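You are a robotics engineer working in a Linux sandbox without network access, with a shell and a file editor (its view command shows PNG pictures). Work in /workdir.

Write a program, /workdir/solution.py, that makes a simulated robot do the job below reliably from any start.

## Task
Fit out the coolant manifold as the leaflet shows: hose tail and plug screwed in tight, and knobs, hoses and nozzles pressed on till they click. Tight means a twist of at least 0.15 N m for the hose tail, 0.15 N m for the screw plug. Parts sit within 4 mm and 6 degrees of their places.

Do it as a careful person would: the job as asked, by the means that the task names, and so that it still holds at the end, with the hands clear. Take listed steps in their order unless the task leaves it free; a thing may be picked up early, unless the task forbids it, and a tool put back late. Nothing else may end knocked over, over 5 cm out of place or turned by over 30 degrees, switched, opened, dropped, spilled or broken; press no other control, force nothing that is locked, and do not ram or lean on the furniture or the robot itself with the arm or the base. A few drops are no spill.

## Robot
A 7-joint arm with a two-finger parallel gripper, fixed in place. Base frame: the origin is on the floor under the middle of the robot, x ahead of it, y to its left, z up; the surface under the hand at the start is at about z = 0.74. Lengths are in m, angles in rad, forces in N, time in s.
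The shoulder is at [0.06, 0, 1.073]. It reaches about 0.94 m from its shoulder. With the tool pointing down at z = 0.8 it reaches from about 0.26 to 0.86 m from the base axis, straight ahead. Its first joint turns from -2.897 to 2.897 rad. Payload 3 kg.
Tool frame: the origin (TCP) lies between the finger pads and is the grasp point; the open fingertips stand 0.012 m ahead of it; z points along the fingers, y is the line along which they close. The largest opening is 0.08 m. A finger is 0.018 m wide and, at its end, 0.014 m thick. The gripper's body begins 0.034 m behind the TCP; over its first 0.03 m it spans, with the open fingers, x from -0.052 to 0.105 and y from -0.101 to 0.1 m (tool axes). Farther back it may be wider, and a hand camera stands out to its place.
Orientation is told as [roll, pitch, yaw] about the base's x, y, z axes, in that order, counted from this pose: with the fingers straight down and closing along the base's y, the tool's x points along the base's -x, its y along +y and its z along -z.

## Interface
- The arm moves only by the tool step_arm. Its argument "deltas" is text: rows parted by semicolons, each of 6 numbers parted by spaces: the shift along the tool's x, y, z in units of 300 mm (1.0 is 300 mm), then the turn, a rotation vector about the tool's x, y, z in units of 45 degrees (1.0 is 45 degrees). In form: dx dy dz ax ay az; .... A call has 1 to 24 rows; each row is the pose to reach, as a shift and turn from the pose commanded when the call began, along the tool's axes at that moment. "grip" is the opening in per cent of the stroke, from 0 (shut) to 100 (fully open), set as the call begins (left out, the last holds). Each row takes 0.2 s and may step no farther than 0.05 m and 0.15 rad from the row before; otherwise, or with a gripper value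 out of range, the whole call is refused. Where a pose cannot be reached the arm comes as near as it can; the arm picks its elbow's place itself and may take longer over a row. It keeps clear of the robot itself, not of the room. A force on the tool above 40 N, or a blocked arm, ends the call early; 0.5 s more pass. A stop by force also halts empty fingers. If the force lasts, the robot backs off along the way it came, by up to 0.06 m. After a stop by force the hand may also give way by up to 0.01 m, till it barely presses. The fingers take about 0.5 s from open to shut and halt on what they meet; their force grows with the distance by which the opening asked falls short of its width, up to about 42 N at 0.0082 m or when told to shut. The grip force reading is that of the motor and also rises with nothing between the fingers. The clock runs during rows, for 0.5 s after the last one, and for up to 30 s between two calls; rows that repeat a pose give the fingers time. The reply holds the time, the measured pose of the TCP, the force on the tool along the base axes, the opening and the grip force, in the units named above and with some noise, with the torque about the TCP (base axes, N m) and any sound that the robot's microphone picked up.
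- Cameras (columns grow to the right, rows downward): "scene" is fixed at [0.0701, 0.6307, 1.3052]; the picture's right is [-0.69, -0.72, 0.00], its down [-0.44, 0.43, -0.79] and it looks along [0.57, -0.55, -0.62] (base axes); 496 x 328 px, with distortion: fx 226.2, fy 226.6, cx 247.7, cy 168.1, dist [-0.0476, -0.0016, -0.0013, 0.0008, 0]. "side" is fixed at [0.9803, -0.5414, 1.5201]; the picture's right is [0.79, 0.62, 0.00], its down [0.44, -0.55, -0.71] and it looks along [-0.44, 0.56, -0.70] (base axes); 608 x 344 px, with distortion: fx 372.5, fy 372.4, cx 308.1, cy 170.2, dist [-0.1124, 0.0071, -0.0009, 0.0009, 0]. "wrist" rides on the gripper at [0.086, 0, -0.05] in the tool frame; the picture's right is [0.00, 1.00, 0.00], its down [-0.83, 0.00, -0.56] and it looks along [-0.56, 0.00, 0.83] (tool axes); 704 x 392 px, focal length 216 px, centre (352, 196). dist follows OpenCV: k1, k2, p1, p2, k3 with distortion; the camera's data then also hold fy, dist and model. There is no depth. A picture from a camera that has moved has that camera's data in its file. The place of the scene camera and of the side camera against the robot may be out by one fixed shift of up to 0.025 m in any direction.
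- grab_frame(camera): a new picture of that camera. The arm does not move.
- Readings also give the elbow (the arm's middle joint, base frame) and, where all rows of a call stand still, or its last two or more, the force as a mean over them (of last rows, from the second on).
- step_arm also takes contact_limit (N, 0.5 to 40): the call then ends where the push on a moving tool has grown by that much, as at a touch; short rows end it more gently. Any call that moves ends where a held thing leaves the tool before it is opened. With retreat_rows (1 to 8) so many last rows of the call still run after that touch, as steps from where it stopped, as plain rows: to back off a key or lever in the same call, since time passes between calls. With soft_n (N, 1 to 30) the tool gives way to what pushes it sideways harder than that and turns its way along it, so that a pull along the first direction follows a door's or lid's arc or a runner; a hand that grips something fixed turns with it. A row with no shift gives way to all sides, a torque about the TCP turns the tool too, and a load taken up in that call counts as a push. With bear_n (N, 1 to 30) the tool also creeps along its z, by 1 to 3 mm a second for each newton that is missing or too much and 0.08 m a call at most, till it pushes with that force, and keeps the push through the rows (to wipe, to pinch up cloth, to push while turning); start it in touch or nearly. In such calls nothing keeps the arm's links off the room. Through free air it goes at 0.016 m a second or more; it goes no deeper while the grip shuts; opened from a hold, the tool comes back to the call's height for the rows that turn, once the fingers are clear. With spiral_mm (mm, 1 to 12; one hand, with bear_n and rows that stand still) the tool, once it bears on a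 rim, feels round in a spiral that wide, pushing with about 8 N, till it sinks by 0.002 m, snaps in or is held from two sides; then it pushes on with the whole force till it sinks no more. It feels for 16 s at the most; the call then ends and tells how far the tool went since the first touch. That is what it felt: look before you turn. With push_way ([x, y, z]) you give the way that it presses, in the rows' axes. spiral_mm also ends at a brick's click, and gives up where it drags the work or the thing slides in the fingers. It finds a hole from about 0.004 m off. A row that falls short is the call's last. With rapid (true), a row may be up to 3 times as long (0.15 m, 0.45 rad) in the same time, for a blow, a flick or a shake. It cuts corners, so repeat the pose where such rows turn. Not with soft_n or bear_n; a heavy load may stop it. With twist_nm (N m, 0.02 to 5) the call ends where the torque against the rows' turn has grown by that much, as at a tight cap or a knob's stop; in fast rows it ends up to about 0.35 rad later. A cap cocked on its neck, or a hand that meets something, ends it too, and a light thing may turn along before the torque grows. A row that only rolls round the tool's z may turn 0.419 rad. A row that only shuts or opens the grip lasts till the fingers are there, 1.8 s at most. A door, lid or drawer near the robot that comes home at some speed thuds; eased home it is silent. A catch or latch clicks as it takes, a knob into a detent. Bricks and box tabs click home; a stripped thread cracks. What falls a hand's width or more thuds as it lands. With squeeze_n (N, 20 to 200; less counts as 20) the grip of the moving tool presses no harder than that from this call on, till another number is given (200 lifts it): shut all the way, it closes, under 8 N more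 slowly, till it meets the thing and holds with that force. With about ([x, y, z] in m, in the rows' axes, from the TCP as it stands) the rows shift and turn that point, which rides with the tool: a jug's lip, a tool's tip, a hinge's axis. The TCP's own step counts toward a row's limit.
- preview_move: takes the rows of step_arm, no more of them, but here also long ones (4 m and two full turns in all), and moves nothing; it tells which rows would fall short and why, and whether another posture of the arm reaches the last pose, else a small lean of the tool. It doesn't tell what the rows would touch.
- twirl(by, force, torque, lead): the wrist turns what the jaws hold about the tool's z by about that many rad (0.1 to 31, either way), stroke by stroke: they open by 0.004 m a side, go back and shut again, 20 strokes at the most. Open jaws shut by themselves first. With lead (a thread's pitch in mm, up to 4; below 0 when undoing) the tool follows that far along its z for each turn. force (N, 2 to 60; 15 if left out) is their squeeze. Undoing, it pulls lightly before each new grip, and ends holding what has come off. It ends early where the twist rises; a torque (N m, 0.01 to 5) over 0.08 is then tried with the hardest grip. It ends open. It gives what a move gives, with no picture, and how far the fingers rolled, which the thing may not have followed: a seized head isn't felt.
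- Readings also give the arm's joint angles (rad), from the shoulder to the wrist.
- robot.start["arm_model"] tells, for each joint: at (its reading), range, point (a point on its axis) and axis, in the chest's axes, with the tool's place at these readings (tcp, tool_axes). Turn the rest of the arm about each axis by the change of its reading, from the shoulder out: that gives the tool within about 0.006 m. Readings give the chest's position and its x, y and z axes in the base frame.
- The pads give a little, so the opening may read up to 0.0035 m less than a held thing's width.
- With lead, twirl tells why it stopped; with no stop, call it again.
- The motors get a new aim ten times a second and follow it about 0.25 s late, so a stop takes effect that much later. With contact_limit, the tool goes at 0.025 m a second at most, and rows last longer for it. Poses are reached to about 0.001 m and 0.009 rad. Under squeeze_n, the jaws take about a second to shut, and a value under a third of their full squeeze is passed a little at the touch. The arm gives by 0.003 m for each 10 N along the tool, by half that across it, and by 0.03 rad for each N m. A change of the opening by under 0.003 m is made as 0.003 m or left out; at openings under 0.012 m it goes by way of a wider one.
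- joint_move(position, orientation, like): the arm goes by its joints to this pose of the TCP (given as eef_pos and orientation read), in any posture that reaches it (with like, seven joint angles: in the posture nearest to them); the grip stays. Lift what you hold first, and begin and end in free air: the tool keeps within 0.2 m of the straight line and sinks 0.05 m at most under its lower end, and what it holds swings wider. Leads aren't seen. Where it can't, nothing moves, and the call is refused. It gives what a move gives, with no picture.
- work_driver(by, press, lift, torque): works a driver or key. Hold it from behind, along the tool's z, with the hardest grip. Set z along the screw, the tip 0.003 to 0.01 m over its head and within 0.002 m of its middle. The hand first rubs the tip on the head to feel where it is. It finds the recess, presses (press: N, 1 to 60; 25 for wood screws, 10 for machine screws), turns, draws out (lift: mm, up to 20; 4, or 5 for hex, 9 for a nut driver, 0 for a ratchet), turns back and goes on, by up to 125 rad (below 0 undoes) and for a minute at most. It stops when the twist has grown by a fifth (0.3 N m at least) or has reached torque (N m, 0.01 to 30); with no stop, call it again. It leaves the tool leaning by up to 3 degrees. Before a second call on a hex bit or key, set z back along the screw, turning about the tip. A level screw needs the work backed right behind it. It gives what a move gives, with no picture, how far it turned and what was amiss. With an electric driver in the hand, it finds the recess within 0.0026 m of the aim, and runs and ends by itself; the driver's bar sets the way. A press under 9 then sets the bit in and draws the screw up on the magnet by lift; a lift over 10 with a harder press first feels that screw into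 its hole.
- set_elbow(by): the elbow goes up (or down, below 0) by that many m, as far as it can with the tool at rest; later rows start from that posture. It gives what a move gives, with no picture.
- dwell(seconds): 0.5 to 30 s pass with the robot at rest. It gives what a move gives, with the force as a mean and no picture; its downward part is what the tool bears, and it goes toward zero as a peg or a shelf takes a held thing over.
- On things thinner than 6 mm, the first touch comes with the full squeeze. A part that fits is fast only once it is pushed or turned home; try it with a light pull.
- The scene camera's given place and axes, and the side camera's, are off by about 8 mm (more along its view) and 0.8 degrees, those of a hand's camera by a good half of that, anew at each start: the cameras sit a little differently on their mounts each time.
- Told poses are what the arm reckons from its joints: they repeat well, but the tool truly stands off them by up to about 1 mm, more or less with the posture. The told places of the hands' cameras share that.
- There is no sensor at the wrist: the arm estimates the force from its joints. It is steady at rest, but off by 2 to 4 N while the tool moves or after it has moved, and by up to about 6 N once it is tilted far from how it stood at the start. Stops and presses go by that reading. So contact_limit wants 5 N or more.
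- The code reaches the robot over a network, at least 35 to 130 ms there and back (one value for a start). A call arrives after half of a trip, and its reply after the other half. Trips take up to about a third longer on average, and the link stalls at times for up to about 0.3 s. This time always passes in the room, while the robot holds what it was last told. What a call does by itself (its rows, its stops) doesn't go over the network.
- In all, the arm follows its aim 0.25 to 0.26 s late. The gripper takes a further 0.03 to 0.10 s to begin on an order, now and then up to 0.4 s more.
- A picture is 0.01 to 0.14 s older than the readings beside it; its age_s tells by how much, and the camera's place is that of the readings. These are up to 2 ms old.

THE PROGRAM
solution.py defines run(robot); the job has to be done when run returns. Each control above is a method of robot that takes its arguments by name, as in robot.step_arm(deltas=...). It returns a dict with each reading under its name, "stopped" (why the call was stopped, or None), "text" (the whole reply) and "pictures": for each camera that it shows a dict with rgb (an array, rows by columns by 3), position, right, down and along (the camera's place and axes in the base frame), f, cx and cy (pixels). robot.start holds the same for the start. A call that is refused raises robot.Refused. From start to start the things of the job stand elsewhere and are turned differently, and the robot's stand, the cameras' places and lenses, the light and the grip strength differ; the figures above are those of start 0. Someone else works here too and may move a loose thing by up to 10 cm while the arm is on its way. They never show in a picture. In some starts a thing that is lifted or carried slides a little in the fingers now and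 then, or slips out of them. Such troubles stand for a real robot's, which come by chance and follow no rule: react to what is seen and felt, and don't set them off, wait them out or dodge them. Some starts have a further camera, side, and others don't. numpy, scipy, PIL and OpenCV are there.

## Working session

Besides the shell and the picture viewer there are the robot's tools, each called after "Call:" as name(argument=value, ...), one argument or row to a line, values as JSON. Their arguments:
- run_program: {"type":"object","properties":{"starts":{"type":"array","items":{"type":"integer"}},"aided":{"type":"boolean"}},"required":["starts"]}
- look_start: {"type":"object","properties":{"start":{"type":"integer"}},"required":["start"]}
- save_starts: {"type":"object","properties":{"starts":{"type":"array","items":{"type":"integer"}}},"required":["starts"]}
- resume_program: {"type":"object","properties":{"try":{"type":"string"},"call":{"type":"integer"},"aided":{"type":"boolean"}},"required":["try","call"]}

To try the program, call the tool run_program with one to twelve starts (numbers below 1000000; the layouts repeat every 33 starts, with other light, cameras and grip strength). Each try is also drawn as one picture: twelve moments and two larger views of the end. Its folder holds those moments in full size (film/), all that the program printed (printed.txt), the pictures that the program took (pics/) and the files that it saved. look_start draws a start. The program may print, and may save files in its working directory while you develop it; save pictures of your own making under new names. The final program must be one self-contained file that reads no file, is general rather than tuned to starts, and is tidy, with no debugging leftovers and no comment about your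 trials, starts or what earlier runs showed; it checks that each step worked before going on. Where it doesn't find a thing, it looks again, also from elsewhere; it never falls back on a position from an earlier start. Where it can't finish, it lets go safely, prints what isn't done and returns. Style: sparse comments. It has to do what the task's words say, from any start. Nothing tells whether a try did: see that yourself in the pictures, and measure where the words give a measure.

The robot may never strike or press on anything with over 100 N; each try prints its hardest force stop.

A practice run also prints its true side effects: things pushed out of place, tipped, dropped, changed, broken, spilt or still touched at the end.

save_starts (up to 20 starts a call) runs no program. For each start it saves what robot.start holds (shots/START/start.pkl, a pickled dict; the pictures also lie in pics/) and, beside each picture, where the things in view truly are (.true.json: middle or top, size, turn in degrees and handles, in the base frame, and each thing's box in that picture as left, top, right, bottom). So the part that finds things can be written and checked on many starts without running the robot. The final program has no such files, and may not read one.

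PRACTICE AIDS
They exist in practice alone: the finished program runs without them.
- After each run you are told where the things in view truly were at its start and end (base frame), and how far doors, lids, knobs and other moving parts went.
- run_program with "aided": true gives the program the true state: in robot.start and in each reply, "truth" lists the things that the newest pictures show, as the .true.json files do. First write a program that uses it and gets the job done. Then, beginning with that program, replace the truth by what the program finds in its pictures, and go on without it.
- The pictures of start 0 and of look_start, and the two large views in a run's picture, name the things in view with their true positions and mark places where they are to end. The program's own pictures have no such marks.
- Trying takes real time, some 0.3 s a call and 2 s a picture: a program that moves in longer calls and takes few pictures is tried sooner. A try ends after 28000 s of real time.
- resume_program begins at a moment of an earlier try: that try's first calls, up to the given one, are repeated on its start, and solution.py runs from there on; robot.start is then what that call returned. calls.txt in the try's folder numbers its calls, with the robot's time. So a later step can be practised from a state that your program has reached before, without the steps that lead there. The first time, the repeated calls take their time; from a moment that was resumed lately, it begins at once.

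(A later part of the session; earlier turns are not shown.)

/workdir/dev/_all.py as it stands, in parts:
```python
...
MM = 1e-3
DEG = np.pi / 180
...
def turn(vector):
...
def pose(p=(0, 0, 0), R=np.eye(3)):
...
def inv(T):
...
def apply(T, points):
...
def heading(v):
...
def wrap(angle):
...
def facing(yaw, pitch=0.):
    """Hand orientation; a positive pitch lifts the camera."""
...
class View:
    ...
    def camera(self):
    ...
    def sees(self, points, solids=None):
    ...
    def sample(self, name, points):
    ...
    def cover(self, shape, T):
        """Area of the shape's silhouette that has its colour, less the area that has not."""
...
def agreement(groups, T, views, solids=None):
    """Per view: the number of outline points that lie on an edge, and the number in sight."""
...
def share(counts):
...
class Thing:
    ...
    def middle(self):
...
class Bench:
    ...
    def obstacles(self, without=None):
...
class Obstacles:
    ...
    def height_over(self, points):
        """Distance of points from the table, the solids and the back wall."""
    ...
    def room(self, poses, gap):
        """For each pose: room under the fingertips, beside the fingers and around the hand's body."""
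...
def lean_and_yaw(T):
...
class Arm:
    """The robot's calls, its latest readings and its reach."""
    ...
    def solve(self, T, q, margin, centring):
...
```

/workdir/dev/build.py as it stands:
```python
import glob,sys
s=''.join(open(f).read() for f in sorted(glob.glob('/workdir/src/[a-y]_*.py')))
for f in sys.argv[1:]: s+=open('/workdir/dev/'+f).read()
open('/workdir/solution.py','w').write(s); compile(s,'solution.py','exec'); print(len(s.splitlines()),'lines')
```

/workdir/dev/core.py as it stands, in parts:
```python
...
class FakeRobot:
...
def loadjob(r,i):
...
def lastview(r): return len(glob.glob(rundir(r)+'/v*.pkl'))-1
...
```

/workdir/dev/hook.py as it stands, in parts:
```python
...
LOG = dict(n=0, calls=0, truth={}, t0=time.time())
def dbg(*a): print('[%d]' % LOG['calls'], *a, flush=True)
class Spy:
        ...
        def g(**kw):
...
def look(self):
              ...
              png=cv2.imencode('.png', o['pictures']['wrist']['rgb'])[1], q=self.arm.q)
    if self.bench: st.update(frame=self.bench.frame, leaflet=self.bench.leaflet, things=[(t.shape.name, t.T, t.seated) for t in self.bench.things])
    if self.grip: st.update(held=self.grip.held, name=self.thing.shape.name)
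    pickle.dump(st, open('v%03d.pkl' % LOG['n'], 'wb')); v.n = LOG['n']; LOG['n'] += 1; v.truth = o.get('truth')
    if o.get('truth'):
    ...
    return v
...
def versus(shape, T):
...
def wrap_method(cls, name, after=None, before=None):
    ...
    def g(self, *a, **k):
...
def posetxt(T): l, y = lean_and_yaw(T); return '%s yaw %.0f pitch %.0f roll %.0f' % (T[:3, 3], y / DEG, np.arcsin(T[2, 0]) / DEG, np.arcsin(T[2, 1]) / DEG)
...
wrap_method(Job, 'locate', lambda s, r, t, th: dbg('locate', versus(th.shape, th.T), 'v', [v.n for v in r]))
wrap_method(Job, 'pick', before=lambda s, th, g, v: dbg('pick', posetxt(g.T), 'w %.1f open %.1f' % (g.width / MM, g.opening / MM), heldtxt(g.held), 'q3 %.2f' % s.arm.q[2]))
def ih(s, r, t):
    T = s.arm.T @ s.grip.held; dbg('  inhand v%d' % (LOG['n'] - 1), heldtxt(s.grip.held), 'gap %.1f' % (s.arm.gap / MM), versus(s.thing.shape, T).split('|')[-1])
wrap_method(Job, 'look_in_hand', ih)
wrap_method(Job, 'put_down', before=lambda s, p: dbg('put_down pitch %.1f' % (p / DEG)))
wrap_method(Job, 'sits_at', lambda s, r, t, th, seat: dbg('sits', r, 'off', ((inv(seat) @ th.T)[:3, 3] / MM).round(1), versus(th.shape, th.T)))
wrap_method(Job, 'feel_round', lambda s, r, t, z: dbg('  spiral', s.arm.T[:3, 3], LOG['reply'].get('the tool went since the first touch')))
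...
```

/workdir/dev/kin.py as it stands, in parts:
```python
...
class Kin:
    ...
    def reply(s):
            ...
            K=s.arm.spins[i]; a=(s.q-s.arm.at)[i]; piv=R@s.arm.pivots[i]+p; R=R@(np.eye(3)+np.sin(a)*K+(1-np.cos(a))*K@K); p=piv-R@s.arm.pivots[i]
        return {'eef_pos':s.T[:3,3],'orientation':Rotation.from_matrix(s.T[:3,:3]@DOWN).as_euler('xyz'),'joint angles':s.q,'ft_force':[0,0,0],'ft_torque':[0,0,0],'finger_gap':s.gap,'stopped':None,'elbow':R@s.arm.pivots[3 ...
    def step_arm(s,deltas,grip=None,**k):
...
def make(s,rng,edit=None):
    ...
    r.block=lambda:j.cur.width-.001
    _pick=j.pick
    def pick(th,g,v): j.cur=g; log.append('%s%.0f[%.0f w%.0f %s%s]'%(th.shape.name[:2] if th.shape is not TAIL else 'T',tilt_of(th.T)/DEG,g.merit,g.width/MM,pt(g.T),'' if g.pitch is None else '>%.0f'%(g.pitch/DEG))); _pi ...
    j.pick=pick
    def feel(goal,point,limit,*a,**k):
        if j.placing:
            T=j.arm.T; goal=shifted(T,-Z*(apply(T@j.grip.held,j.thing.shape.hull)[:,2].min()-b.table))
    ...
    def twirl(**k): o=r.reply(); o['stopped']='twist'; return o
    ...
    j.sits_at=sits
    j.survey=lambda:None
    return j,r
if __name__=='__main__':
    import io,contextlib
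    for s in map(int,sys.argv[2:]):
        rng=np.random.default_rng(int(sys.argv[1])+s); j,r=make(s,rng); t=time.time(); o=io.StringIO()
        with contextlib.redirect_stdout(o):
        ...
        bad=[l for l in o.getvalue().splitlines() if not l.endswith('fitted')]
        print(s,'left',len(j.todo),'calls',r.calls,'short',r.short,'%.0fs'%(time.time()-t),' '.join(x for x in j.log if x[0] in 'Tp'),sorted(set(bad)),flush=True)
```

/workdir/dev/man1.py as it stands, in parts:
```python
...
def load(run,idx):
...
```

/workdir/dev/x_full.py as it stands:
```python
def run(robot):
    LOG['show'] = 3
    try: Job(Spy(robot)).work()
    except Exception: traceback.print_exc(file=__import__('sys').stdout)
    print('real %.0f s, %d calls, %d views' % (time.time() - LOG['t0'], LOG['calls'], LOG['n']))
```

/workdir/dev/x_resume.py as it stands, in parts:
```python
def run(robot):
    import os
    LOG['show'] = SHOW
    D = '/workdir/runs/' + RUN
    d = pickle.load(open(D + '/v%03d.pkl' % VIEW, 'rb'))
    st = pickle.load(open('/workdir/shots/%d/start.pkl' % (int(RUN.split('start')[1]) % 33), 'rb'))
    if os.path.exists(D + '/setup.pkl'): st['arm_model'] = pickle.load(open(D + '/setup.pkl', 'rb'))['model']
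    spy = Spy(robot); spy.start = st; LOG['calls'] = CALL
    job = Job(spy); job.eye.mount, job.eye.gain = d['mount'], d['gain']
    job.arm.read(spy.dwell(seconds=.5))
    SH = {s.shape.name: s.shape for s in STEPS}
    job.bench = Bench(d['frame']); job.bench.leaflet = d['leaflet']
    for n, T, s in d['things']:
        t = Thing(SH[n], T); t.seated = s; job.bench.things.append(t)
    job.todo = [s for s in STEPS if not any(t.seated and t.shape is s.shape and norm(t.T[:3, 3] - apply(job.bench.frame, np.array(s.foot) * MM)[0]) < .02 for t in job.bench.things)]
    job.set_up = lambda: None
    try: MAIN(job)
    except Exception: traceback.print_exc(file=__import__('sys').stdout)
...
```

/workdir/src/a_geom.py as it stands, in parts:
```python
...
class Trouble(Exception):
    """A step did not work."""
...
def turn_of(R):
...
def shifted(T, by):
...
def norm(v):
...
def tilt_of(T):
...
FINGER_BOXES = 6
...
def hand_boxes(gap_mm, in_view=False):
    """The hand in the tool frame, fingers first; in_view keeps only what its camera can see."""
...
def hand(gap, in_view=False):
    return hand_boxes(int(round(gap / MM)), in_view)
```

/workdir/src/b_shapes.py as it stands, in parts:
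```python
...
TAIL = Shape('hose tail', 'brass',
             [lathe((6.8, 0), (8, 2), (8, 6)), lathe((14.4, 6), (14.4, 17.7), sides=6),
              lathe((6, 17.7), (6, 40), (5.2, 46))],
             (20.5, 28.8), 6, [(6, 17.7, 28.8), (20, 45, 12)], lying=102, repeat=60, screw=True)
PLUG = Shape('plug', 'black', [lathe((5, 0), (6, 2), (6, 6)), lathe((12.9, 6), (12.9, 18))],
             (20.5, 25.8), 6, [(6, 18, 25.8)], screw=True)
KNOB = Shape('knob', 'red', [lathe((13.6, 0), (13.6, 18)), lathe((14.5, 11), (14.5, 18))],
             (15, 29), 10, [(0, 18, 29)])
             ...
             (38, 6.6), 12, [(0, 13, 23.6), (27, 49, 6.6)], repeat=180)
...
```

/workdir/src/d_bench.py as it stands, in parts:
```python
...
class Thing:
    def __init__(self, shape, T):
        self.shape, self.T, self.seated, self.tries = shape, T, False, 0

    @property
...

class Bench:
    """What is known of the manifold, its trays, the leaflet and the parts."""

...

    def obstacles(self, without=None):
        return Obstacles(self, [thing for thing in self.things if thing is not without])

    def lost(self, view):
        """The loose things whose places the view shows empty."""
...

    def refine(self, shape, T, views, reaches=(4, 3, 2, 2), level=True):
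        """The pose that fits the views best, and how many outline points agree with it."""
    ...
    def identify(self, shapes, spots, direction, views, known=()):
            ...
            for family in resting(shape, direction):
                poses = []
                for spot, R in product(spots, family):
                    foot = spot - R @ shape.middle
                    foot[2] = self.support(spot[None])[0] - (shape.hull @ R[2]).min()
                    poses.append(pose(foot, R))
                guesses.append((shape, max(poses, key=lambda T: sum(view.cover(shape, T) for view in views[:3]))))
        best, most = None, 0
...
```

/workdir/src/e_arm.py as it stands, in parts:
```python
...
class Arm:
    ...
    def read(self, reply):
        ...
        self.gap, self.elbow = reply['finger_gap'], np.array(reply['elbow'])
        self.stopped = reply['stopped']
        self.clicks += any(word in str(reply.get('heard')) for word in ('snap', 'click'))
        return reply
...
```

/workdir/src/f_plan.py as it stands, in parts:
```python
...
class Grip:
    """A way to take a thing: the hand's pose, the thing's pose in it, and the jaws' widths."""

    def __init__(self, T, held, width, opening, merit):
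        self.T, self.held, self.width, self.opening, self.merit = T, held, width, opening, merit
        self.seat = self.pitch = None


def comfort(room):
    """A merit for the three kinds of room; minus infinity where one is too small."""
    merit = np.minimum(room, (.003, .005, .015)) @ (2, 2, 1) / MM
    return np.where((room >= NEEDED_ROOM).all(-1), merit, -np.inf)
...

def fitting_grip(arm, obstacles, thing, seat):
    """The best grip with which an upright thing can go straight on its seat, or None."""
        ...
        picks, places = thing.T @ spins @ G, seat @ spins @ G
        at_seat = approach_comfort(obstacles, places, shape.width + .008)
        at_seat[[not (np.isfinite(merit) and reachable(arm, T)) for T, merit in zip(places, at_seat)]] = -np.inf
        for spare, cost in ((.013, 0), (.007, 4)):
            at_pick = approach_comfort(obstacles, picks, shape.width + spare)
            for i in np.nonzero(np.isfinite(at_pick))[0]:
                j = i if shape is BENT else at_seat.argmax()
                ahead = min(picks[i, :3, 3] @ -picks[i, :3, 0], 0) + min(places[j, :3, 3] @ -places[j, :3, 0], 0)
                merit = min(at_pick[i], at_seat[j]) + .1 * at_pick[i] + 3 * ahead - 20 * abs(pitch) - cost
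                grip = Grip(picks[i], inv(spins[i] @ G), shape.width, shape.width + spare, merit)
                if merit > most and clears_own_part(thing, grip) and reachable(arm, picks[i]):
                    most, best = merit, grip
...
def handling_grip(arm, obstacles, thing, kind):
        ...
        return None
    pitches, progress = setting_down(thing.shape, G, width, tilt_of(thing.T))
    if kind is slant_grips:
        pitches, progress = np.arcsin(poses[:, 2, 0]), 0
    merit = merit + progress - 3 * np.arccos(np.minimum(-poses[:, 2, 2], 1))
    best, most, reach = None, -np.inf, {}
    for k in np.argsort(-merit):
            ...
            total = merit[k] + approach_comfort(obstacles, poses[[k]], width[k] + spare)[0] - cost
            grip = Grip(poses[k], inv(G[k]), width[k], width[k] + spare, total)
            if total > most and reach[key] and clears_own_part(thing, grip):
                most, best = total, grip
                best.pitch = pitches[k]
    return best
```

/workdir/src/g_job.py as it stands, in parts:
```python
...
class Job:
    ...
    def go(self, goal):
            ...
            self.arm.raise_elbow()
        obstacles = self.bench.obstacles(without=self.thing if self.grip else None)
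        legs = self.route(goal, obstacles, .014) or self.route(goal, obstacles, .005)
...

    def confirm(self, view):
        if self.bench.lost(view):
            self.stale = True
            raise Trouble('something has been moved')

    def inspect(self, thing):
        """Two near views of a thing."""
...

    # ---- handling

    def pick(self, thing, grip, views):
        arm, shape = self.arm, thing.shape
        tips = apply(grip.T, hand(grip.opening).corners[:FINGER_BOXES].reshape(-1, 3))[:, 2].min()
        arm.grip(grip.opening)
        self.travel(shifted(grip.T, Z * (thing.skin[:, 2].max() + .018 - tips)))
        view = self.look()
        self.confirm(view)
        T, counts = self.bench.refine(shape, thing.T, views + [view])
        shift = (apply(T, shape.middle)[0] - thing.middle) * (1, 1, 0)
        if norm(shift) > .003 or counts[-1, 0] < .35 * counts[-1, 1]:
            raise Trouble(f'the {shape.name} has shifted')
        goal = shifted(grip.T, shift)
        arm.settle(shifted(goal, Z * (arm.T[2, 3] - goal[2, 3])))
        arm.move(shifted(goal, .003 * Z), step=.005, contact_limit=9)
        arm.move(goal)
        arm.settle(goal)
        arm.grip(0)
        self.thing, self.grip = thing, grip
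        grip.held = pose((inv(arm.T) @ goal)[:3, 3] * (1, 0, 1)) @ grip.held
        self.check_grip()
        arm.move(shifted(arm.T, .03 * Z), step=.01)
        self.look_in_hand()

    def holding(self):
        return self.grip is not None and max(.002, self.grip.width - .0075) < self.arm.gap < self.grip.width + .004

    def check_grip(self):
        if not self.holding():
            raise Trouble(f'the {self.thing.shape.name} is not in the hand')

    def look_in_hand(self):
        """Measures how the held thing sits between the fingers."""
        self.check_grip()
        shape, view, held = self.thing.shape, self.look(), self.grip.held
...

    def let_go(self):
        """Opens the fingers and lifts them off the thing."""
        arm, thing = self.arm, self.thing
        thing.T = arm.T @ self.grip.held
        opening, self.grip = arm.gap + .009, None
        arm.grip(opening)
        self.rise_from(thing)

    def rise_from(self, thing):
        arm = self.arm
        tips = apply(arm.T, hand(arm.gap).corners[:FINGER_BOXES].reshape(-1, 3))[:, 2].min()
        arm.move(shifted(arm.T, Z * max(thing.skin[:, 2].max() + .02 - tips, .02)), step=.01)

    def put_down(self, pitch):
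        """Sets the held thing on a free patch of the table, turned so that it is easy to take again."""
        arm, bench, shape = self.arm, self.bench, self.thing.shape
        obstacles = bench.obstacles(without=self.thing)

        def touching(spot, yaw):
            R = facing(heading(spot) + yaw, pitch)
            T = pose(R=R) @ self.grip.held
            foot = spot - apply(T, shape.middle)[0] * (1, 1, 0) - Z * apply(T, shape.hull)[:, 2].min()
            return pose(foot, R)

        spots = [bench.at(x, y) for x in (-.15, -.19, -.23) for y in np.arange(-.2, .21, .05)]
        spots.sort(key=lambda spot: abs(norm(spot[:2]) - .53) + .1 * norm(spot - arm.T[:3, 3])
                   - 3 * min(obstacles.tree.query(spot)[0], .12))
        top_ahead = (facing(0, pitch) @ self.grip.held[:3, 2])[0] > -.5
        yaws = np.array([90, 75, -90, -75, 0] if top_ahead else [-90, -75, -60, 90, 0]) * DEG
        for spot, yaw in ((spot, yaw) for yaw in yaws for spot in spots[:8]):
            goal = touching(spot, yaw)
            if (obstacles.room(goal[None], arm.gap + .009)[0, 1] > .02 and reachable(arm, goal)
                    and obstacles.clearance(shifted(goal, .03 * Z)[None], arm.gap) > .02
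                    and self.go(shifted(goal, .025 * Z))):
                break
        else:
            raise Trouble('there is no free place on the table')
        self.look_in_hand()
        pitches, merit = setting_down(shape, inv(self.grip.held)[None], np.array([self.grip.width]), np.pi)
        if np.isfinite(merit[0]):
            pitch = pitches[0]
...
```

```bash
cd /workdir; cat > dev/brute.py <<'E'
import sys; sys.path.insert(0,'/workdir/dev')
from core import *
LF=pickle.load(open('/workdir/dev/leaflets.pkl','rb'))
s=14; arm=Arm(FakeRobot(s))
j,v=loadjob('008_start14',lastview('008_start14')); b=j.bench
b.leaflet=b.frame@LF[s]; h=heading(b.frame[:3,0])
th=[t for t in b.things if t.shape is TAIL][0]
print([(t.shape.name,(apply(inv(b.frame),t.middle)[0,:2]/MM).round()) for t in b.things if t.shape in (KNOB,PLUG)])
b.things=[t for t in b.things if t.shape is not KNOB]
ob=b.obstacles(without=th)
margin=float(sys.argv[1])
def posture(T):
    azimuth = heading(T[:3, 3] - arm.pivots[0])
    roll = wrap(lean_and_yaw(T)[1] - azimuth - np.pi / 4) + np.pi / 4
    return arm.solve(T, np.array([azimuth, .9, 0, 1, 0, 1, -roll]), margin, 0)
c=th.middle.copy(); c[2]=b.table
for yaw in list(range(150,215,4)):
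    out=[]
    for pitch in range(18,42,2):
        for roll in (-8,-4,0,4,8):
            R=facing(h+yaw*DEG,pitch*DEG)@turn(X*roll*DEG)
            for y in (-12,0):
              for z in (16,19,22):
                T=pose(c+Z*z*MM+R[:,1]*y*MM*np.sign(R[:,1]@b.frame[:3,1]),R)
                r=ob.room(T[None],.056+2*abs(y)*MM)[0]
                if r[0]>.0005 and r[1]>.001 and r[2]>-.002:
                    q=posture(T)
                    if q is not None: out.append((-round(r[2]/MM,1),z,y,pitch,roll,round(q[2],1),round(q[3],2),round(q[6],2)))
    if out: print(' yaw',yaw,len(out),[tuple(map(float,o)) for o in sorted(out)[:1]+sorted(o for o in out if o[1]==16)[:1]+sorted(o for o in out if o[2]==0 and o[4]==0)[:1]])
E
(OMP_NUM_THREADS=1 python3 dev/brute.py .03 > /tmp/b14.txt &  OMP_NUM_THREADS=1 python3 dev/brute.py .14 > /tmp/b15.txt; wait); cat /tmp/b14.txt /tmp/b15.txt; python3 -c "
import pickle; m=pickle.load(open('/workdir/shots/14/start.pkl','rb'))['arm_model']; print(m['range'])"
```

```text
[('knob', array([  -6., -250.])), ('knob', array([  43., -328.])), ('knob', array([ -29., -300.])), ('plug', array([  37., -462.]))]
 yaw 166 1 [(1.2, 22.0, -12.0, 36.0, 4.0, 0.2, 0.86, -3.62)]
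 yaw 202 1 [(-2.9, 22.0, 0.0, 34.0, -4.0, 0.3, 0.55, 1.99)]
[('knob', array([  -6., -250.])), ('knob', array([  43., -328.])), ('knob', array([ -29., -300.])), ('plug', array([  37., -462.]))]
[[-2.86234, 2.86234], [-1.72788, 1.72788], [-2.86234, 2.86234], [0.10472, 3.03687], [-2.86234, 2.86234], [-0.57596, 3.12414], [-3.64774, 2.07694]]
```

```bash
cd /workdir; python3 - <<'E'
p='/workdir/src/d_bench.py'; s=open(p).read()
s=s.replace('''        self.shape, self.T, self.seated, self.tries = shape, T, False, 0
''','''        self.shape, self.T = shape, T
        self.seated, self.tries, self.failed = False, 0, []
''')
s=s.replace('''    def obstacles(self, without=None):
        return Obstacles(self, [thing for thing in self.things if thing is not without])
''','''    def laid(self, shape, R, spot):
        """The pose of a shape, turned by R, that rests with its middle over spot."""
        foot = spot - R @ shape.middle
        foot[2] = self.support(spot[None])[0] - (shape.hull @ R[2]).min()
        return pose(foot, R)

    def obstacles(self, *without):
        return Obstacles(self, [thing for thing in self.things if thing not in without])
''')
s=s.replace('''                poses = []
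                for spot, R in product(spots, family):
                    foot = spot - R @ shape.middle
                    foot[2] = self.support(spot[None])[0] - (shape.hull @ R[2]).min()
                    poses.append(pose(foot, R))
''','''                poses = [self.laid(shape, R, spot) for spot, R in product(spots, family)]
''')
s=s.replace('''class Bench:
''','''def toppled(shape, R):
    """The orientation in which a shape comes to rest when it is let go."""
    tilt = np.arccos(np.clip(R[2, 2], -1, 1))
    rest = min((0, shape.lying, np.pi), key=lambda rest: abs(rest - tilt))
    axis = np.cross(Z, R[:, 2])
    return turn(axis / (norm(axis) + 1e-12) * (rest - tilt)) @ R


class Bench:
''')
a=s.index('    def lost(self, view):'); b=s.index('    def refine(')
s=s[:a]+'''    def shows_gone(self, thing, view):
        """Whether a near view shows the thing's place empty; None if it does not show the place."""
        core = thing.middle + .6 * (thing.skin - thing.middle)
        if norm(thing.middle - view.camera[:3, 3]) > .35 or view.sees(core, self.solids()).mean() < .8:
            return None
        return np.max([view.sample(name, core) for name in {other.shape.colour for other in self.things}], 0).mean() < .4

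'''+s[b:]
open(p,'w').write(s)

p='/workdir/src/f_plan.py'; s=open(p).read()
s=s.replace('''def fitting_grip(arm''','''def untried(thing, T):
    return all(norm(turn_of(R.T @ T[:3, :3])) > 11 * DEG for R in thing.failed)


def fitting_grip(arm''')
s=s.replace('''        at_seat[[not (np.isfinite(merit) and reachable(arm, T)) for T, merit in zip(places, at_seat)]] = -np.inf
''','''        for j in np.nonzero(np.isfinite(at_seat))[0]:
            at_seat[j] -= (not untried(thing, places[j])) * 15 if reachable(arm, places[j]) else np.inf
''')
s=s.replace('''                merit = min(at_pick[i], at_seat[j]) + .1 * at_pick[i] + 3 * ahead - 20 * abs(pitch) - cost
''','''                merit = min(at_pick[i], at_seat[j]) + .1 * at_pick[i] + 3 * ahead - 20 * abs(pitch) - cost
                merit -= 15 * (not untried(thing, picks[i]))
''')
s=s.replace('''    merit = merit + progress - 3 * np.arccos(np.minimum(-poses[:, 2, 2], 1))
''','''    merit = merit + progress - 3 * np.arccos(np.minimum(-poses[:, 2, 2], 1)) - 15 * tried(thing, poses)
''')
s=s.replace('''def untried(thing, T):
    return all(norm(turn_of(R.T @ T[:3, :3])) > 11 * DEG for R in thing.failed)
''','''def tried(thing, poses):
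    """For each pose, how often the hand has had trouble with the thing when turned about like that."""
    return sum(((R * poses[:, :3, :3]).sum((1, 2)) > 1 + 2 * np.cos(20 * DEG) for R in thing.failed), np.zeros(len(poses)))
''')
s=s.replace('''        at_seat = approach_comfort(obstacles, places, shape.width + .008)
        for j in np.nonzero(np.isfinite(at_seat))[0]:
            at_seat[j] -= (not untried(thing, places[j])) * 15 if reachable(arm, places[j]) else np.inf
''','''        at_seat = approach_comfort(obstacles, places, shape.width + .008) - 8 * tried(thing, places)
        at_seat[[not (np.isfinite(merit) and reachable(arm, T)) for T, merit in zip(places, at_seat)]] = -np.inf
''')
s=s.replace('''                merit -= 15 * (not untried(thing, picks[i]))
''','')
s=s.replace('''            at_pick = approach_comfort(obstacles, picks, shape.width + spare)
''','''            at_pick = approach_comfort(obstacles, picks, shape.width + spare) - 8 * tried(thing, picks)
''')
s=s.replace('- 15 * tried(thing, poses)','- 8 * tried(thing, poses)')
s+='''

def next_grip(arm, obstacles, thing, seat):
    return (fitting_grip(arm, obstacles, thing, seat) or handling_grip(arm, obstacles, thing, square_grips)
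            or handling_grip(arm, obstacles, thing, slant_grips))
'''
open(p,'w').write(s)

p='/workdir/src/g_job.py'; s=open(p).read()
s=s.replace('obstacles(without=self.thing if self.grip else None)','obstacles(self.thing if self.grip else None)').replace('without=','')
a=s.index('    def confirm(self, view):'); b=s.index('    def inspect(')
s=s[:a]+'''    def confirm(self, view):
        if any(self.bench.shows_gone(thing, view) for thing in self.bench.things if not thing.seated):
            self.stale = True
            raise Trouble('something has been moved')

'''+s[b:]
a=s.index('    # ---- handling')
s=s[:a]+'''    # ---- handling

    def take(self, thing, grip, views):
        """Shuts the fingers on a thing, after a last look from just above it."""
        arm, shape = self.arm, thing.shape
        arm.grip(grip.opening)
        self.travel(shifted(grip.T, Z * (thing.skin[:, 2].max() + .018 - fingertips(grip.T, grip.opening))))
        view = self.look()
        self.confirm(view)
        T, counts = self.bench.refine(shape, thing.T, views + [view])
        shift = (apply(T, shape.middle)[0] - thing.middle) * (1, 1, 0)
        if norm(shift) > .003 or (counts[-1, 0] < .35 * counts[-1, 1] and len(thing.failed) < 2):
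            raise Trouble(f'the {shape.name} has shifted')
        goal = shifted(grip.T, shift)
        arm.settle(shifted(goal, Z * (arm.T[2, 3] - goal[2, 3])))
        arm.move(shifted(goal, .003 * Z), step=.005, contact_limit=9)
        arm.move(goal)
        arm.settle(goal)
        arm.grip(0)
        self.thing, self.grip = thing, grip
        grip.held = pose((inv(arm.T) @ goal)[:3, 3] * (1, 0, 1)) @ grip.held
        self.check_grip()

    def lift(self):
        self.arm.move(shifted(self.arm.T, .03 * Z), step=.01)
        self.look_in_hand()

    def holding(self):
        return self.grip is not None and self.arm.gap > .003

    def check_grip(self):
        if not self.holding():
            raise Trouble(f'the {self.thing.shape.name} is not in the hand')

'''+s[s.index('    def look_in_hand'):s.index('    def let_go')]+'''    def let_go(self):
        """Opens the fingers and lifts them off the thing."""
        arm, thing = self.arm, self.thing
        thing.T = arm.T @ self.grip.held
        opening, self.grip = arm.gap + .009, None
        arm.grip(opening)
        self.rise_from(thing)

    def rise_from(self, thing):
        arm = self.arm
        arm.move(shifted(arm.T, Z * max(thing.skin[:, 2].max() + .02 - fingertips(arm.T, arm.gap), .02)), step=.01)

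    def resting_pitch(self):
        """The hand's pitch at which the held thing is best set down."""
        grip = self.grip
        pitches, merit = setting_down(self.thing.shape, inv(grip.held)[None], np.array([grip.width]), np.pi)
        return pitches[0] if np.isfinite(merit[0]) and not grip.rough else np.arcsin(grip.T[2, 0])

    def over_table(self, spot, yaw):
        """The hand's pose with the held thing touching the table at spot."""
        R = facing(yaw, self.resting_pitch())
        return self.bench.laid(self.thing.shape, R @ self.grip.held[:3, :3], spot) @ inv(self.grip.held)

    def places(self):
        """Free patches of the table with a yaw of the hand, those first from which the thing is best taken again."""
        arm, bench, shape = self.arm, self.bench, self.thing.shape
        obstacles = bench.obstacles(self.thing)
        spots = [bench.at(x, y) for x in (-.16, -.2, -.24) for y in np.arange(-.25, .26, .05)]
        spots.sort(key=lambda spot: abs(norm(spot[:2]) - .5) + .1 * norm(spot - arm.T[:3, 3])
                   - 3 * min(obstacles.tree.query(spot)[0], .13))
        for some in np.split(np.array(spots), 11):
            options = []
            for spot in some:
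                yaws = heading(spot) + np.arange(12) * 30 * DEG
                goals = np.array([self.over_table(spot, yaw) for yaw in yaws])
                later = np.zeros(len(yaws))
                for k, T in enumerate(goals @ self.grip.held):
                    if tilt_of(T) > .5:
                        thing = Thing(shape, bench.laid(shape, toppled(shape, T[:3, :3]), spot))
                        grip = handling_grip(arm, obstacles, thing, square_grips)
                        later[k] = grip.merit if grip else 0
                merits = later + (np.roll(later, 1) + np.roll(later, -1)) / 2 - 3 * np.abs(wrap(yaws - heading(spot) - .7))
                for yaw, goal, merit in zip(yaws, goals, merits):
                    if (obstacles.room(goal[None], arm.gap + .009)[0, 1] > .02 and reachable(arm, goal)
                            and obstacles.clearance(shifted(goal, .03 * Z)[None], arm.gap) > .02):
                        options.append((merit, spot, yaw))
            yield from (option[1:] for option in sorted(options, key=lambda option: -option[0])[:8])

    def put_down(self):
        """Sets the held thing on the table, as near to upright as the grip allows."""
        arm = self.arm
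        for spot, yaw in self.places():
            if self.go(shifted(self.over_table(spot, yaw), .025 * Z)):
                break
        else:
            raise Trouble('there is no free place on the table')
        self.look_in_hand()
        goal = self.over_table(spot, yaw)
        spare = apply(goal, hand(arm.gap + .009).corners.reshape(-1, 3))[:, 2].min() - self.bench.table
        arm.move(shifted(goal, .02 * Z))
        zero = self.feel_down(shifted(goal, .007 * Z), np.zeros(3), 4.5, 2.5 * MM)
        self.ease(self.feel_down(shifted(goal, -min(spare, .006) * Z), np.zeros(3), 4.5, zero=zero))
        self.let_go()

    # ---- fitting

    def bring_over(self, seat):
        """Holds the thing just over its seat; gives the hand's pose with the thing home."""
        arm, shape, grip = self.arm, self.thing.shape, self.grip
        self.travel(shifted(seat @ inv(grip.held), Z * (shape.entry + .02)))
        self.look_in_hand()
        goal, foot = seat @ inv(grip.held), grip.held[:3, 3]
        room = self.bench.obstacles(self.thing).room(np.array([goal, shifted(goal, Z * shape.entry)]), arm.gap + .008)
        askew = norm(turn_of(grip.planned[:3, :3].T @ grip.held[:3, :3]))
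        fussy = shape.screw and len(self.thing.failed) < 4
        if (askew > (4 if fussy else 20) * DEG or (fussy and norm(foot[:2]) > .0025) or arm.posture(goal) is None
                or not -.0075 < arm.gap - grip.width < .004 or (room < NEEDED_ROOM - 1.5 * MM).any()):
            raise Trouble(f'the {shape.name} has slid in the fingers')
        arm.move(shifted(goal, Z * (shape.entry + .012)), step=.01)
        arm.settle(shifted(goal, Z * (shape.entry + .012)), foot)
        arm.move(shifted(goal, Z * (shape.entry + .002)), step=.005)
        return goal

    def feel_round(self, zero):
        self.ease(zero)
        self.arm.nudge(bear_n=9, spiral_mm=4, push_way=list(-Z @ self.arm.T[:3, :3]))

    def stroke_start(self):
        """Where the hand is to begin short strokes round a screw; None if it has room to go all round."""
        arm = self.arm
        poses = pose(arm.T[:3, 3]) @ SPINS @ pose(R=facing(0))
        room = self.bench.obstacles(self.thing).room(poses, arm.gap + .008)[:, 2]
        if room.min() > 2 * MM:
            return None
        room[[arm.posture(T) is None for T in poses]] = -1
        room = np.min([np.roll(room, k) for k in range(5)], 0)
        near = np.abs(wrap(np.arange(len(poses)) * 15 * DEG - arm.yaw)) < 90 * DEG
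        return poses[np.argmax(room + near)]

    def tighten(self):
        """Turns the screw in till the twist has risen twice running."""
        arm, start = self.arm, self.stroke_start()
        rolled, stops = 0, 0
        while rolled < 55 and stops < 2:
            if start is not None:
                arm.move(pose(arm.T[:3, 3], start[:3, :3]))
            by = 1 if stops or start is not None else 10
            arm.read(self.robot.twirl(by=by, force=20, torque=.3 if rolled < 40 and not stops else .22, lead=1.25))
            stops = stops + 1 if 'twist' in str(arm.stopped) else 0
            rolled += by
        return stops == 2

    def unscrew(self):
        arm = self.arm
        for _ in range(2):
            arm.read(self.robot.twirl(by=-16, force=40, lead=-1.25))
            if arm.squeezing:
                break
        arm.grip(0)

    def screw_in(self, seat):
        arm = self.arm
        goal = self.bring_over(seat)
        self.feel_round(self.feel_down(goal, self.grip.held[:3, 3], 3.5, .8 * MM))
        self.check_grip()
        self.thing.T = arm.T @ self.grip.held
        self.grip = None
        tight = self.tighten()
        self.rise_from(self.thing)
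        return tight

    def resists_pull(self, zero):
        arm = self.arm
        for _ in range(5):
            arm.nudge(.8 * MM * Z)
            if arm.force[2] - zero[2] < -4.5:
                return True
        return False

    def press_home(self, goal):
        """Pushes the held part down till it clicks; gives whether it is fast."""
        arm, foot, clicks = self.arm, self.grip.held[:3, 3], self.arm.clicks
        zero = self.feel_down(goal, foot, 9)
        if arm.clicks == clicks and apply(arm.T, foot)[0, 2] - apply(goal, foot)[0, 2] > self.thing.shape.entry - 3 * MM:
            self.feel_round(zero)
        if arm.clicks == clicks:
            self.feel_down(shifted(goal, -2 * MM * Z), foot, 35, zero=zero)
        if arm.clicks == clicks and not arm.stopped and arm.force[2] - zero[2] > 30:
            arm.nudge(-7 * MM * Z)
        self.ease(zero)
        fast = arm.clicks > clicks or self.resists_pull(zero)
        if fast:
            self.ease(zero)
            self.let_go()
        return fast

    def press_on(self, seat):
        for _ in range(2):
            if self.press_home(self.bring_over(seat)):
                return True
            self.lift()
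        raise Trouble(f'the {self.thing.shape.name} does not click')

    def sits_at(self, thing, seat):
        shape = thing.shape
        thing.T = seat @ pose(R=turn(Z * heading((inv(seat) @ thing.T)[:3, 0]) * (not shape.keyed)))
        views = self.inspect(thing)
        if shape is TAIL:
            thing.T = max(thing.T @ SPINS[:4], key=lambda T: sum(view.cover(shape, T) for view in views))
        thing.T, counts = self.bench.refine(shape, thing.T, views, (8, 6, 4, 3, 2, 2), level=False)
        off = inv(seat) @ thing.T
        return (share(counts) > .4 and norm(apply(off, shape.middle) - shape.middle)[0] < .004 and off[2, 3] < .0025
                and tilt_of(off) < 6 * DEG and (not shape.keyed or abs(heading(off[:3, 0])) < 6 * DEG))

    def seat_of(self, step):
        seat = self.bench.frame @ pose(np.multiply(step.foot, MM))
        if step.under:
            hose = next(thing for thing in self.bench.things if thing.shape is step.under)
            seat[:3, 3] = apply(hose.T, (step.under.height - step.under.entry) * Z)[0]
        return seat

    def is_at(self, thing, step):
        off = inv(self.seat_of(step)) @ thing.T
        return norm(off[:2, 3]) < .005 and abs(off[2, 3]) < thing.shape.entry + .003 and tilt_of(off) < 15 * DEG

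    def choose(self):
        """The step of the present picture, and the part, that are easiest to do next."""
        options = [(step, thing) for step in self.todo if step.picture == self.todo[0].picture
                   for thing in self.bench.things if thing.shape is step.shape and not thing.seated]
        if not options:
            self.stale = True
            raise Trouble(f'the {self.todo[0].shape.name} was not found')
        merits = []
        for step, thing in options:
            if self.is_at(thing, step):
                return step, thing
        for step, thing in options:
            grip = fitting_grip(self.arm, self.bench.obstacles(thing), thing, self.seat_of(step))
            merits.append(min(grip.merit if grip else 0, 22) - 5 * thing.tries)
            if merits[-1] == 22:
                break
        return options[int(np.argmax(merits))]

    def make_room(self, thing, seat):
        """Moves the loose part that keeps the hand from a thing."""
        bench = self.bench
        near = [other for other in bench.things
                if other is not thing and not other.seated and norm((other.middle - thing.middle)[:2]) < .13]
        for other in sorted(near, key=lambda other: norm(other.middle - thing.middle)):
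            if next_grip(self.arm, bench.obstacles(thing, other), thing, seat):
                views = self.locate(other)
                grip = handling_grip(self.arm, bench.obstacles(other), other, square_grips)
                if grip:
                    self.take(other, grip, views)
                    self.lift()
                    return self.put_down()
        raise Trouble(f'the {thing.shape.name} cannot be gripped where it is')

    def attempt(self):
        """One handling of a part: it is fitted, or brought to where it can be taken better."""
        step, thing = self.choose()
        shape, seat = step.shape, self.seat_of(step)
        thing.tries += 1
        views = self.locate(thing)
        grip = next_grip(self.arm, self.bench.obstacles(thing), thing, seat)
        if grip is None:
            return self.make_room(thing, seat)
        in_place = self.is_at(thing, step)
        try:
            self.take(thing, grip, views)
            if in_place and shape.screw:
                self.unscrew()
            fast = in_place and not shape.screw and self.press_home(shifted(self.arm.T, Z * (seat[2, 3] - thing.T[2, 3])))
            if not fast:
                self.lift()
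                if grip.seat is None:
                    return self.put_down()
                fast = self.screw_in(grip.seat) if shape.screw else self.press_on(grip.seat)
        except Trouble:
            thing.failed += [grip.T[:3, :3], self.arm.T[:3, :3]]
            raise
        if not (self.sits_at(thing, seat) and fast):
            raise Trouble(f'the {shape.name} is not home')
        thing.seated = True
        self.todo.remove(step)
        print(f'{shape.name} fitted')

    def review(self):
        """Looks the finished manifold over; a part that is gone is to be fitted again."""
        bench = self.bench
        views = self.views_from(self.viewpoints(bench.at(0, 0, .08), .2, 3))
        for step in STEPS:
            for thing in [thing for thing in bench.things if thing.shape is step.shape and self.is_at(thing, step)]:
                verdicts = [bench.shows_gone(thing, view) for view in views]
                if verdicts.count(True) > max(verdicts.count(False), 1):
                    thing.seated, self.stale = False, True
                    self.todo.append(step)

    def recover(self):
        """Gets the hand empty and clear after trouble."""
        arm = self.arm
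        self.stale |= bool(arm.stopped)
        arm.move(shifted(arm.T, Z * np.clip(self.bench.table + .3 - arm.T[2, 3], 0, .035)), step=.01)
        if self.holding():
            self.look_in_hand()
            self.put_down()
        elif self.grip:
            self.grip, self.stale = None, True
            self.bench.things.remove(self.thing)

    def work(self):
        self.set_up()
        trouble, idle = False, 0
        while self.todo and idle < 16:
            left = len(self.todo)
            try:
                if trouble:
                    self.recover()
                    trouble = False
                if self.stale:
                    self.survey()
                    self.stale = False
                self.attempt()
                if not self.todo:
                    self.review()
            except (Trouble, self.robot.Refused) as error:
                print(error)
                trouble = True
            idle = 0 if len(self.todo) < left else idle + 1

    def withdraw(self):
        """Sets down whatever is still held and takes the hand away from the work."""
        if self.grip:
            self.recover()
        self.travel(pose(self.bench.at(-.18, 0, .3), facing(heading(self.bench.frame[:3, 0]))))
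'''
open(p,'w').write(s)
E
grep -n "def feel_down" -A 20 src/g_job.py | head -5
python3 - <<'E'
p='/workdir/src/f_plan.py'; s=open(p).read()
s=s.replace('''    """A way to take a thing: the hand's pose, the thing's pose in it, and the jaws' widths."""

    def __init__(self, T, held, width, opening, merit):
        self.T, self.held, self.width, self.opening, self.merit = T, held, width, opening, merit
        self.seat = self.pitch = None
''','''    """A way to take a thing: the hand's pose, the thing's pose in it, and the jaws' widths.

    seat: the thing's pose when fitted with this grip, if it can be; rough: only good for carrying.
    """

    def __init__(self, T, held, width, opening, merit, rough=False):
        self.T, self.width, self.opening, self.merit, self.rough = T, width, opening, merit, rough
        self.held = self.planned = held
        self.seat = None
''')
s=s.replace('''    pitches, progress = setting_down(thing.shape, G, width, tilt_of(thing.T))
    if kind is slant_grips:
        pitches, progress = np.arcsin(poses[:, 2, 0]), 0
''','''    rough = kind is slant_grips
    progress = 0 if rough else setting_down(thing.shape, G, width, tilt_of(thing.T))[1]
''')
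s=s.replace('''width[k], width[k] + spare, total)
            if total > most and reach[key] and clears_own_part(thing, grip):
                most, best = total, grip
                best.pitch = pitches[k]
''','''width[k], width[k] + spare, total, rough)
            if total > most and reach[key] and clears_own_part(thing, grip):
                most, best = total, grip
''')
open(p,'w').write(s)
p='/workdir/src/a_geom.py'; s=open(p).read()
s=s.replace('''    return hand_boxes(int(round(gap / MM)), in_view)
''','''    return hand_boxes(int(round(gap / MM)), in_view)


def fingertips(T, gap):
    """Height of the fingers' lowest corner."""
    return apply(T, hand(gap).corners[:FINGER_BOXES].reshape(-1, 3))[:, 2].min()
''')
open(p,'w').write(s)
p='/workdir/src/e_arm.py'; s=open(p).read()
s=s.replace('''        self.stopped = reply['stopped']
''','''        self.stopped, self.squeezing = reply['stopped'], reply['grip_force'] > 5
''')
open(p,'w').write(s)
E
cat > src/z_run.py <<'E'


def run(robot):
    job = Job(robot)
    for phase in (job.work, job.withdraw):
        try:
            phase()
        except Exception as error:
            print(f'Stopped: {error}')
    missing = [step.shape.name for step in job.todo]
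    print('Not fitted: ' + ', '.join(missing) if missing else 'The manifold is fitted out.')
E
```

```text
262:    def feel_down(self, goal, point, limit, step=1.2 * MM, zero=None):
263-        """Lowers the hand toward goal till it pushes with limit or a part clicks; keeps the push straight."""
264-        arm = self.arm
265-        target, clicks = apply(goal, point)[0], arm.clicks
266-        if zero is None:
```

```bash
cd /workdir; python3 - <<'E'
p='/workdir/src/g_job.py'; s=open(p).read()
s=s.replace('''        self.travel(pose(self.bench.at(-.18, 0, .3), facing(heading(self.bench.frame[:3, 0]))))
''','''        if self.bench:
            self.travel(pose(self.bench.at(-.18, 0, .3), facing(heading(self.bench.frame[:3, 0]))))
''')
open(p,'w').write(s)
p='/workdir/dev/hook.py'; s=open(p).read()
s=s.replace("wrap_method(Job, 'pick', before","wrap_method(Job, 'take', before").replace("'q3 %.2f' % s.arm.q[2]))","'merit %.0f' % g.merit, 'rough' * g.rough))")
s=s.replace("before=lambda s, p: dbg('put_down pitch %.1f' % (p / DEG)))","lambda s, r, t: dbg('  released', versus(s.thing.shape, s.thing.T), 'cpu %.0f' % t), before=lambda s: dbg('put_down pitch %.1f' % (s.resting_pitch() / DEG)))")
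s=s.replace("def ih(s, r, t):\n    T = s.arm.T @ s.grip.held; dbg('  inhand v%d' % (LOG['n'] - 1),","_ag = agreement\ndef agreement(*a, **k):\n    r = _ag(*a, **k); LOG['ag'] = r; return r\ndef ih(s, r, t):\n    T = s.arm.T @ s.grip.held; dbg('  inhand v%d' % (LOG['n'] - 1), LOG['ag'][0],")
s=s.replace("dbg('sits', r, 'off'","dbg('sits', r, '%.2f' % share(LOG['ag']), 'off'")
s+='''wrap_method(Job, 'resists_pull', lambda s, r, t, z: dbg('  pull', r))
wrap_method(Job, 'review', lambda s, r, t: dbg('review', [x.shape.name for x in s.todo]))
wrap_method(Job, 'recover', before=lambda s: dbg('RECOVER', posetxt(s.arm.T), 'gap %.1f' % (s.arm.gap / MM), 'stale', s.stale))
_print = print
def print(*a, **k):
    if a and not str(a[0]).startswith('[') and not str(a[0]).endswith('fitted'): a = ('!!',) + a
    _print(*a, **k)
'''
open(p,'w').write(s)
open('/workdir/dev/x_full.py','w').write('''def run(robot):
    LOG['show'] = 3
    job = Job(Spy(robot))
    for phase in (job.work, job.withdraw):
        try: phase()
        except Exception: traceback.print_exc(file=__import__('sys').stdout)
    quiet()
    print('real %.0f s, %d calls, %d views, left %d' % (time.time() - LOG['t0'], LOG['calls'], LOG['n'], len(job.todo)))
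''')
s=open('/workdir/dev/hook.py').read()
s=s.replace("def dbg(*a): print('[%d]' % LOG['calls'], *a, flush=True)","def dbg(*a): _print('[%d]' % LOG['calls'], *a, file=LOGF, flush=True)\nLOGF = open('log.txt', 'w')\ndef quiet(): pass")
s=s.replace('''    if a and not str(a[0]).startswith('[') and not str(a[0]).endswith('fitted'): a = ('!!',) + a
    _print(*a, **k)
''','''    ok = str(a[0]).endswith('fitted')
    dbg('' if ok else '!!', *a)
    if not ok: _print('[%d]' % LOG['calls'], *a, **k)
''')
open('/workdir/dev/hook.py','w').write(s)
p='/workdir/dev/kin.py'; s=open(p).read()
s=s.replace("_pick=j.pick","_pick=j.take").replace("j.pick=pick","j.take=pick").replace("'' if g.pitch is None else '>%.0f'%(g.pitch/DEG)","'R'*g.rough")
s=s.replace("'stopped':None,","'stopped':None,'grip_force':0,").replace("j.survey=lambda:None","j.survey=lambda:None; j.review=lambda:None")
s=s.replace("def feel(goal,point,limit,*a,**k):\n        if j.placing:","def feel(goal,point,limit,*a,**k):\n        if j.placing:")
s=s.replace("j,r=make(s,rng); t=time.time()","j,r=make(s,rng); t=time.time(); os.environ.get('DROP') and drop(j,rng,os.environ['DROP'])")
s=s.replace("if __name__=='__main__':","""import os
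def drop(j,rng,name):
    b=j.bench; th=[t for t in b.things if t.shape.name.startswith(name)][0]; sh=th.shape; ob=b.obstacles(th)
    for _ in range(999):
        R=turn(Z*rng.uniform(0,6.3))@turn(Y*sh.lying)@turn(Z*(rng.choice([0,np.pi])+np.pi/2*(sh is BENT) if sh.keyed else 0))
        if sh is FLAT: R=turn(Z*rng.uniform(0,6.3))@turn(Y*101*DEG)
        T=b.laid(sh,R,b.at(rng.uniform(-.15,.12),rng.uniform(-.3,.3)))
        P=apply(T,sh.skin)
        if ob.height_over(P+.004*Z).min()>.003 and ob.tree.query(P)[0].min()>.003 and T[2,3]<b.table+.03: break
    th.T=T; j.log.append('T@%s'%(apply(inv(b.frame),th.middle)[0,:2]/MM).round())
    for st in list(j.todo):
        if st.shape is sh: break
        t=[t for t in b.things if t.shape is st.shape and not t.seated and t is not th][0]; t.T=j.seat_of(st); t.seated=True; j.todo.remove(st)
    j.todo=j.todo[:1]
    if sh is KNOB: b.things=[t for t in b.things if t.shape is not KNOB or t is th]
if __name__=='__main__':""")
s=s.replace("if x[0] in 'Tp')","if x[0] in 'Tp' or os.environ.get('DROP') or 'R' in x)")
open(p,'w').write(s)
E
(OMP_NUM_THREADS=1 python3 dev/kin.py 0 0 1 2 3 4 5 6 7 8 9 > /tmp/k1.txt &  OMP_NUM_THREADS=1 python3 dev/kin.py 0 10 11 12 13 15 16 17 18 19 > /tmp/k2.txt; wait); cat /tmp/k1.txt /tmp/k2.txt
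```

```text
0 left 0 calls 243 short 0 21s T102[100 w12 50/-7] T102[147 w12 84/-27] T0[32 w29 -66/0] pl0[32 w26 0/0] []
1 left 0 calls 229 short 0 15s T102[145 w12 -40/-27] T0[32 w29 -98/0] pl0[32 w26 0/0] []
2 left 0 calls 244 short 0 18s T102[101 w12 -86/-2] T102[147 w12 96/-27] T0[32 w29 -84/0] pl0[32 w26 0/0] []
3 left 0 calls 247 short 0 19s T102[107 w29 -14/-8] T102[147 w12 157/-27] T0[32 w29 -113/0] pl0[32 w26 0/0] []
4 left 0 calls 255 short 1 34s T102[105 w29 -65/-18] T102[147 w12 180/-27] T0[32 w29 -75/0] pl0[32 w26 0/0] ['the arm fell short']
5 left 0 calls 264 short 0 19s T102[130 w12 111/-27] T0[32 w29 -66/0] pl180[76 w26 -135/50] pl90[145 w26 29/45] pl0[32 w26 -99/-0] []
6 left 0 calls 230 short 0 25s T102[147 w12 -31/-27] T0[32 w29 -90/0] pl0[32 w26 -45/0] []
7 left 0 calls 244 short 0 26s T102[84 w29 1/-17] T102[149 w12 84/-27] T0[32 w29 -100/0] pl0[32 w26 0/0] []
8 left 0 calls 245 short 0 31s T102[95 w29 -104/13] T102[149 w12 67/-27] T0[32 w29 -105/0] pl0[32 w26 60/0] []
9 left 0 calls 248 short 0 29s T102[28 w48 -175/5R] T102[147 w12 174/-27] T0[32 w29 -81/0] pl0[32 w26 -30/0] []
10 left 0 calls 261 short 0 43s T102[108 w29 165/-2] T102[147 w12 36/-27] T0[32 w29 -99/-0] pl0[150 w26 75/15] pl0[32 w26 -69/-0] []
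11 left 0 calls 262 short 0 21s T102[108 w29 -179/-2] T102[147 w12 84/-27] T0[32 w29 -93/0] pl0[168 w26 -180/5] pl0[32 w26 -113/0] []
12 left 0 calls 244 short 0 24s T102[29 w48 0/0R] T102[147 w12 37/-27] T0[32 w29 -114/0] pl0[32 w26 45/0] []
13 left 0 calls 249 short 0 22s T102[100 w29 -95/-8] T102[149 w12 157/-27] T0[32 w29 -106/0] pl0[32 w26 -75/0] []
15 left 0 calls 250 short 0 24s T102[82 w29 -154/32] T102[149 w12 162/-27] T0[32 w29 -101/0] pl0[32 w26 0/0] []
16 left 0 calls 257 short 0 34s T102[108 w29 -20/-2] T102[147 w12 67/-27] T0[32 w29 -113/0] pl0[32 w26 0/0] []
17 left 0 calls 244 short 0 22s T102[105 w12 125/3] T102[147 w12 36/-27] T0[32 w29 -81/0] pl0[32 w26 30/0] []
18 left 0 calls 231 short 0 19s T102[141 w12 -81/-27] T0[32 w29 -113/0] pl0[32 w26 0/0] []
19 left 0 calls 235 short 0 18s T102[138 w12 -28/-27] T0[32 w29 -114/0] pl0[32 w26 0/0] []
```

```bash
cd /workdir; python3 dev/build.py hook.py x_full.py; (for n in long med short round flat bent knob plug; do echo "== $n"; DROP=$n OMP_NUM_THREADS=1 python3 dev/kin.py 0 0 4 5 9 13; done > /tmp/drops.txt 2>&1 &)
```

```text
1729 lines
```

Call:
run_program(
  starts=[0,5],
  aided=true,
)

```text
start 0: the program ran to its end; ended at 1531 s after 754 calls; force stops 0; side effects: none; picture: runs/014_start0/film.png
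truly, at the start (base frame, m): hose tail middle [0.774, -0.011, 0.751], turned -126.0 degrees; screw plug middle [0.559, -0.414, 0.749], turned 88.0 degrees; tap knob middle [0.655, -0.25, 0.773], turned -91.0 degrees; tap knob middle [0.681, -0.331, 0.773], turned -89.0 degrees; tap knob middle [0.631, -0.365, 0.773], turned -90.0 degrees; short hose middle [0.705, 0.235, 0.8], turned -90.0 degrees; medium hose middle [0.705, 0.365, 0.82], turned -90.0 degrees; long hose middle [0.705, 0.3, 0.84], turned -90.0 degrees; round nozzle middle [0.66, 0.242, 0.787], turned -101.0 degrees; flat nozzle middle [0.631, 0.3, 0.789], turned -90.0 degrees; bent nozzle middle [0.631, 0.358, 0.786], turned -90.0 degrees
truly, at the end (base frame, m): hose tail middle [0.658, 0.112, 0.789], turned 57.0 degrees; screw plug middle [0.658, -0.112, 0.775], turned 161.0 degrees; tap knob middle [0.637, 0.055, 0.789], turned -60.0 degrees; tap knob middle [0.637, -0.055, 0.789], turned -16.0 degrees; tap knob middle [0.637, 0.0, 0.789], turned 31.0 degrees; short hose middle [0.678, 0.055, 0.816], turned 180.0 degrees; medium hose middle [0.678, 0.0, 0.836], turned -147.0 degrees; long hose middle [0.678, -0.055, 0.856], turned -90.0 degrees; round nozzle middle [0.678, 0.055, 0.863], turned -12.0 degrees; flat nozzle middle [0.678, 0.0, 0.905], turned -90.0 degrees; bent nozzle middle [0.678, -0.062, 0.942], turned -89.0 degrees
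[332] something has been moved
[754] real 1157 s, 754 calls, 122 views, left 0

start 5: the program ran to its end; ended at 1682 s after 828 calls; force stops 0; side effects: none; picture: runs/014_start5/film.png
truly, at the start (base frame, m): hose tail middle [0.726, -0.068, 0.751], turned 130.0 degrees; screw plug middle [0.546, -0.361, 0.749], turned -61.0 degrees; tap knob middle [0.692, -0.262, 0.773], turned -112.0 degrees; tap knob middle [0.689, -0.339, 0.773], turned -78.0 degrees; tap knob middle [0.631, -0.365, 0.773], turned -90.0 degrees; short hose middle [0.705, 0.235, 0.8], turned -90.0 degrees; medium hose middle [0.705, 0.365, 0.82], turned -90.0 degrees; long hose middle [0.705, 0.3, 0.84], turned -90.0 degrees; round nozzle middle [0.65, 0.234, 0.787], turned -91.0 degrees; flat nozzle middle [0.631, 0.3, 0.789], turned -90.0 degrees; bent nozzle middle [0.631, 0.358, 0.786], turned -90.0 degrees
truly, at the end (base frame, m): hose tail middle [0.658, 0.112, 0.789], turned 58.0 degrees; screw plug middle [0.658, -0.112, 0.775], turned 154.0 degrees; tap knob middle [0.637, 0.055, 0.789], turned -142.0 degrees; tap knob middle [0.637, -0.055, 0.789], turned -77.0 degrees; tap knob middle [0.637, 0.0, 0.789], turned 30.0 degrees; short hose middle [0.678, 0.055, 0.816], turned 180.0 degrees; medium hose middle [0.678, 0.0, 0.836], turned -147.0 degrees; long hose middle [0.678, -0.055, 0.856], turned -90.0 degrees; round nozzle middle [0.678, 0.055, 0.863], turned 0.0 degrees; flat nozzle middle [0.678, 0.0, 0.905], turned -90.0 degrees; bent nozzle middle [0.678, -0.062, 0.942], turned -91.0 degrees
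[828] real 1278 s, 828 calls, 125 views, left 0
```

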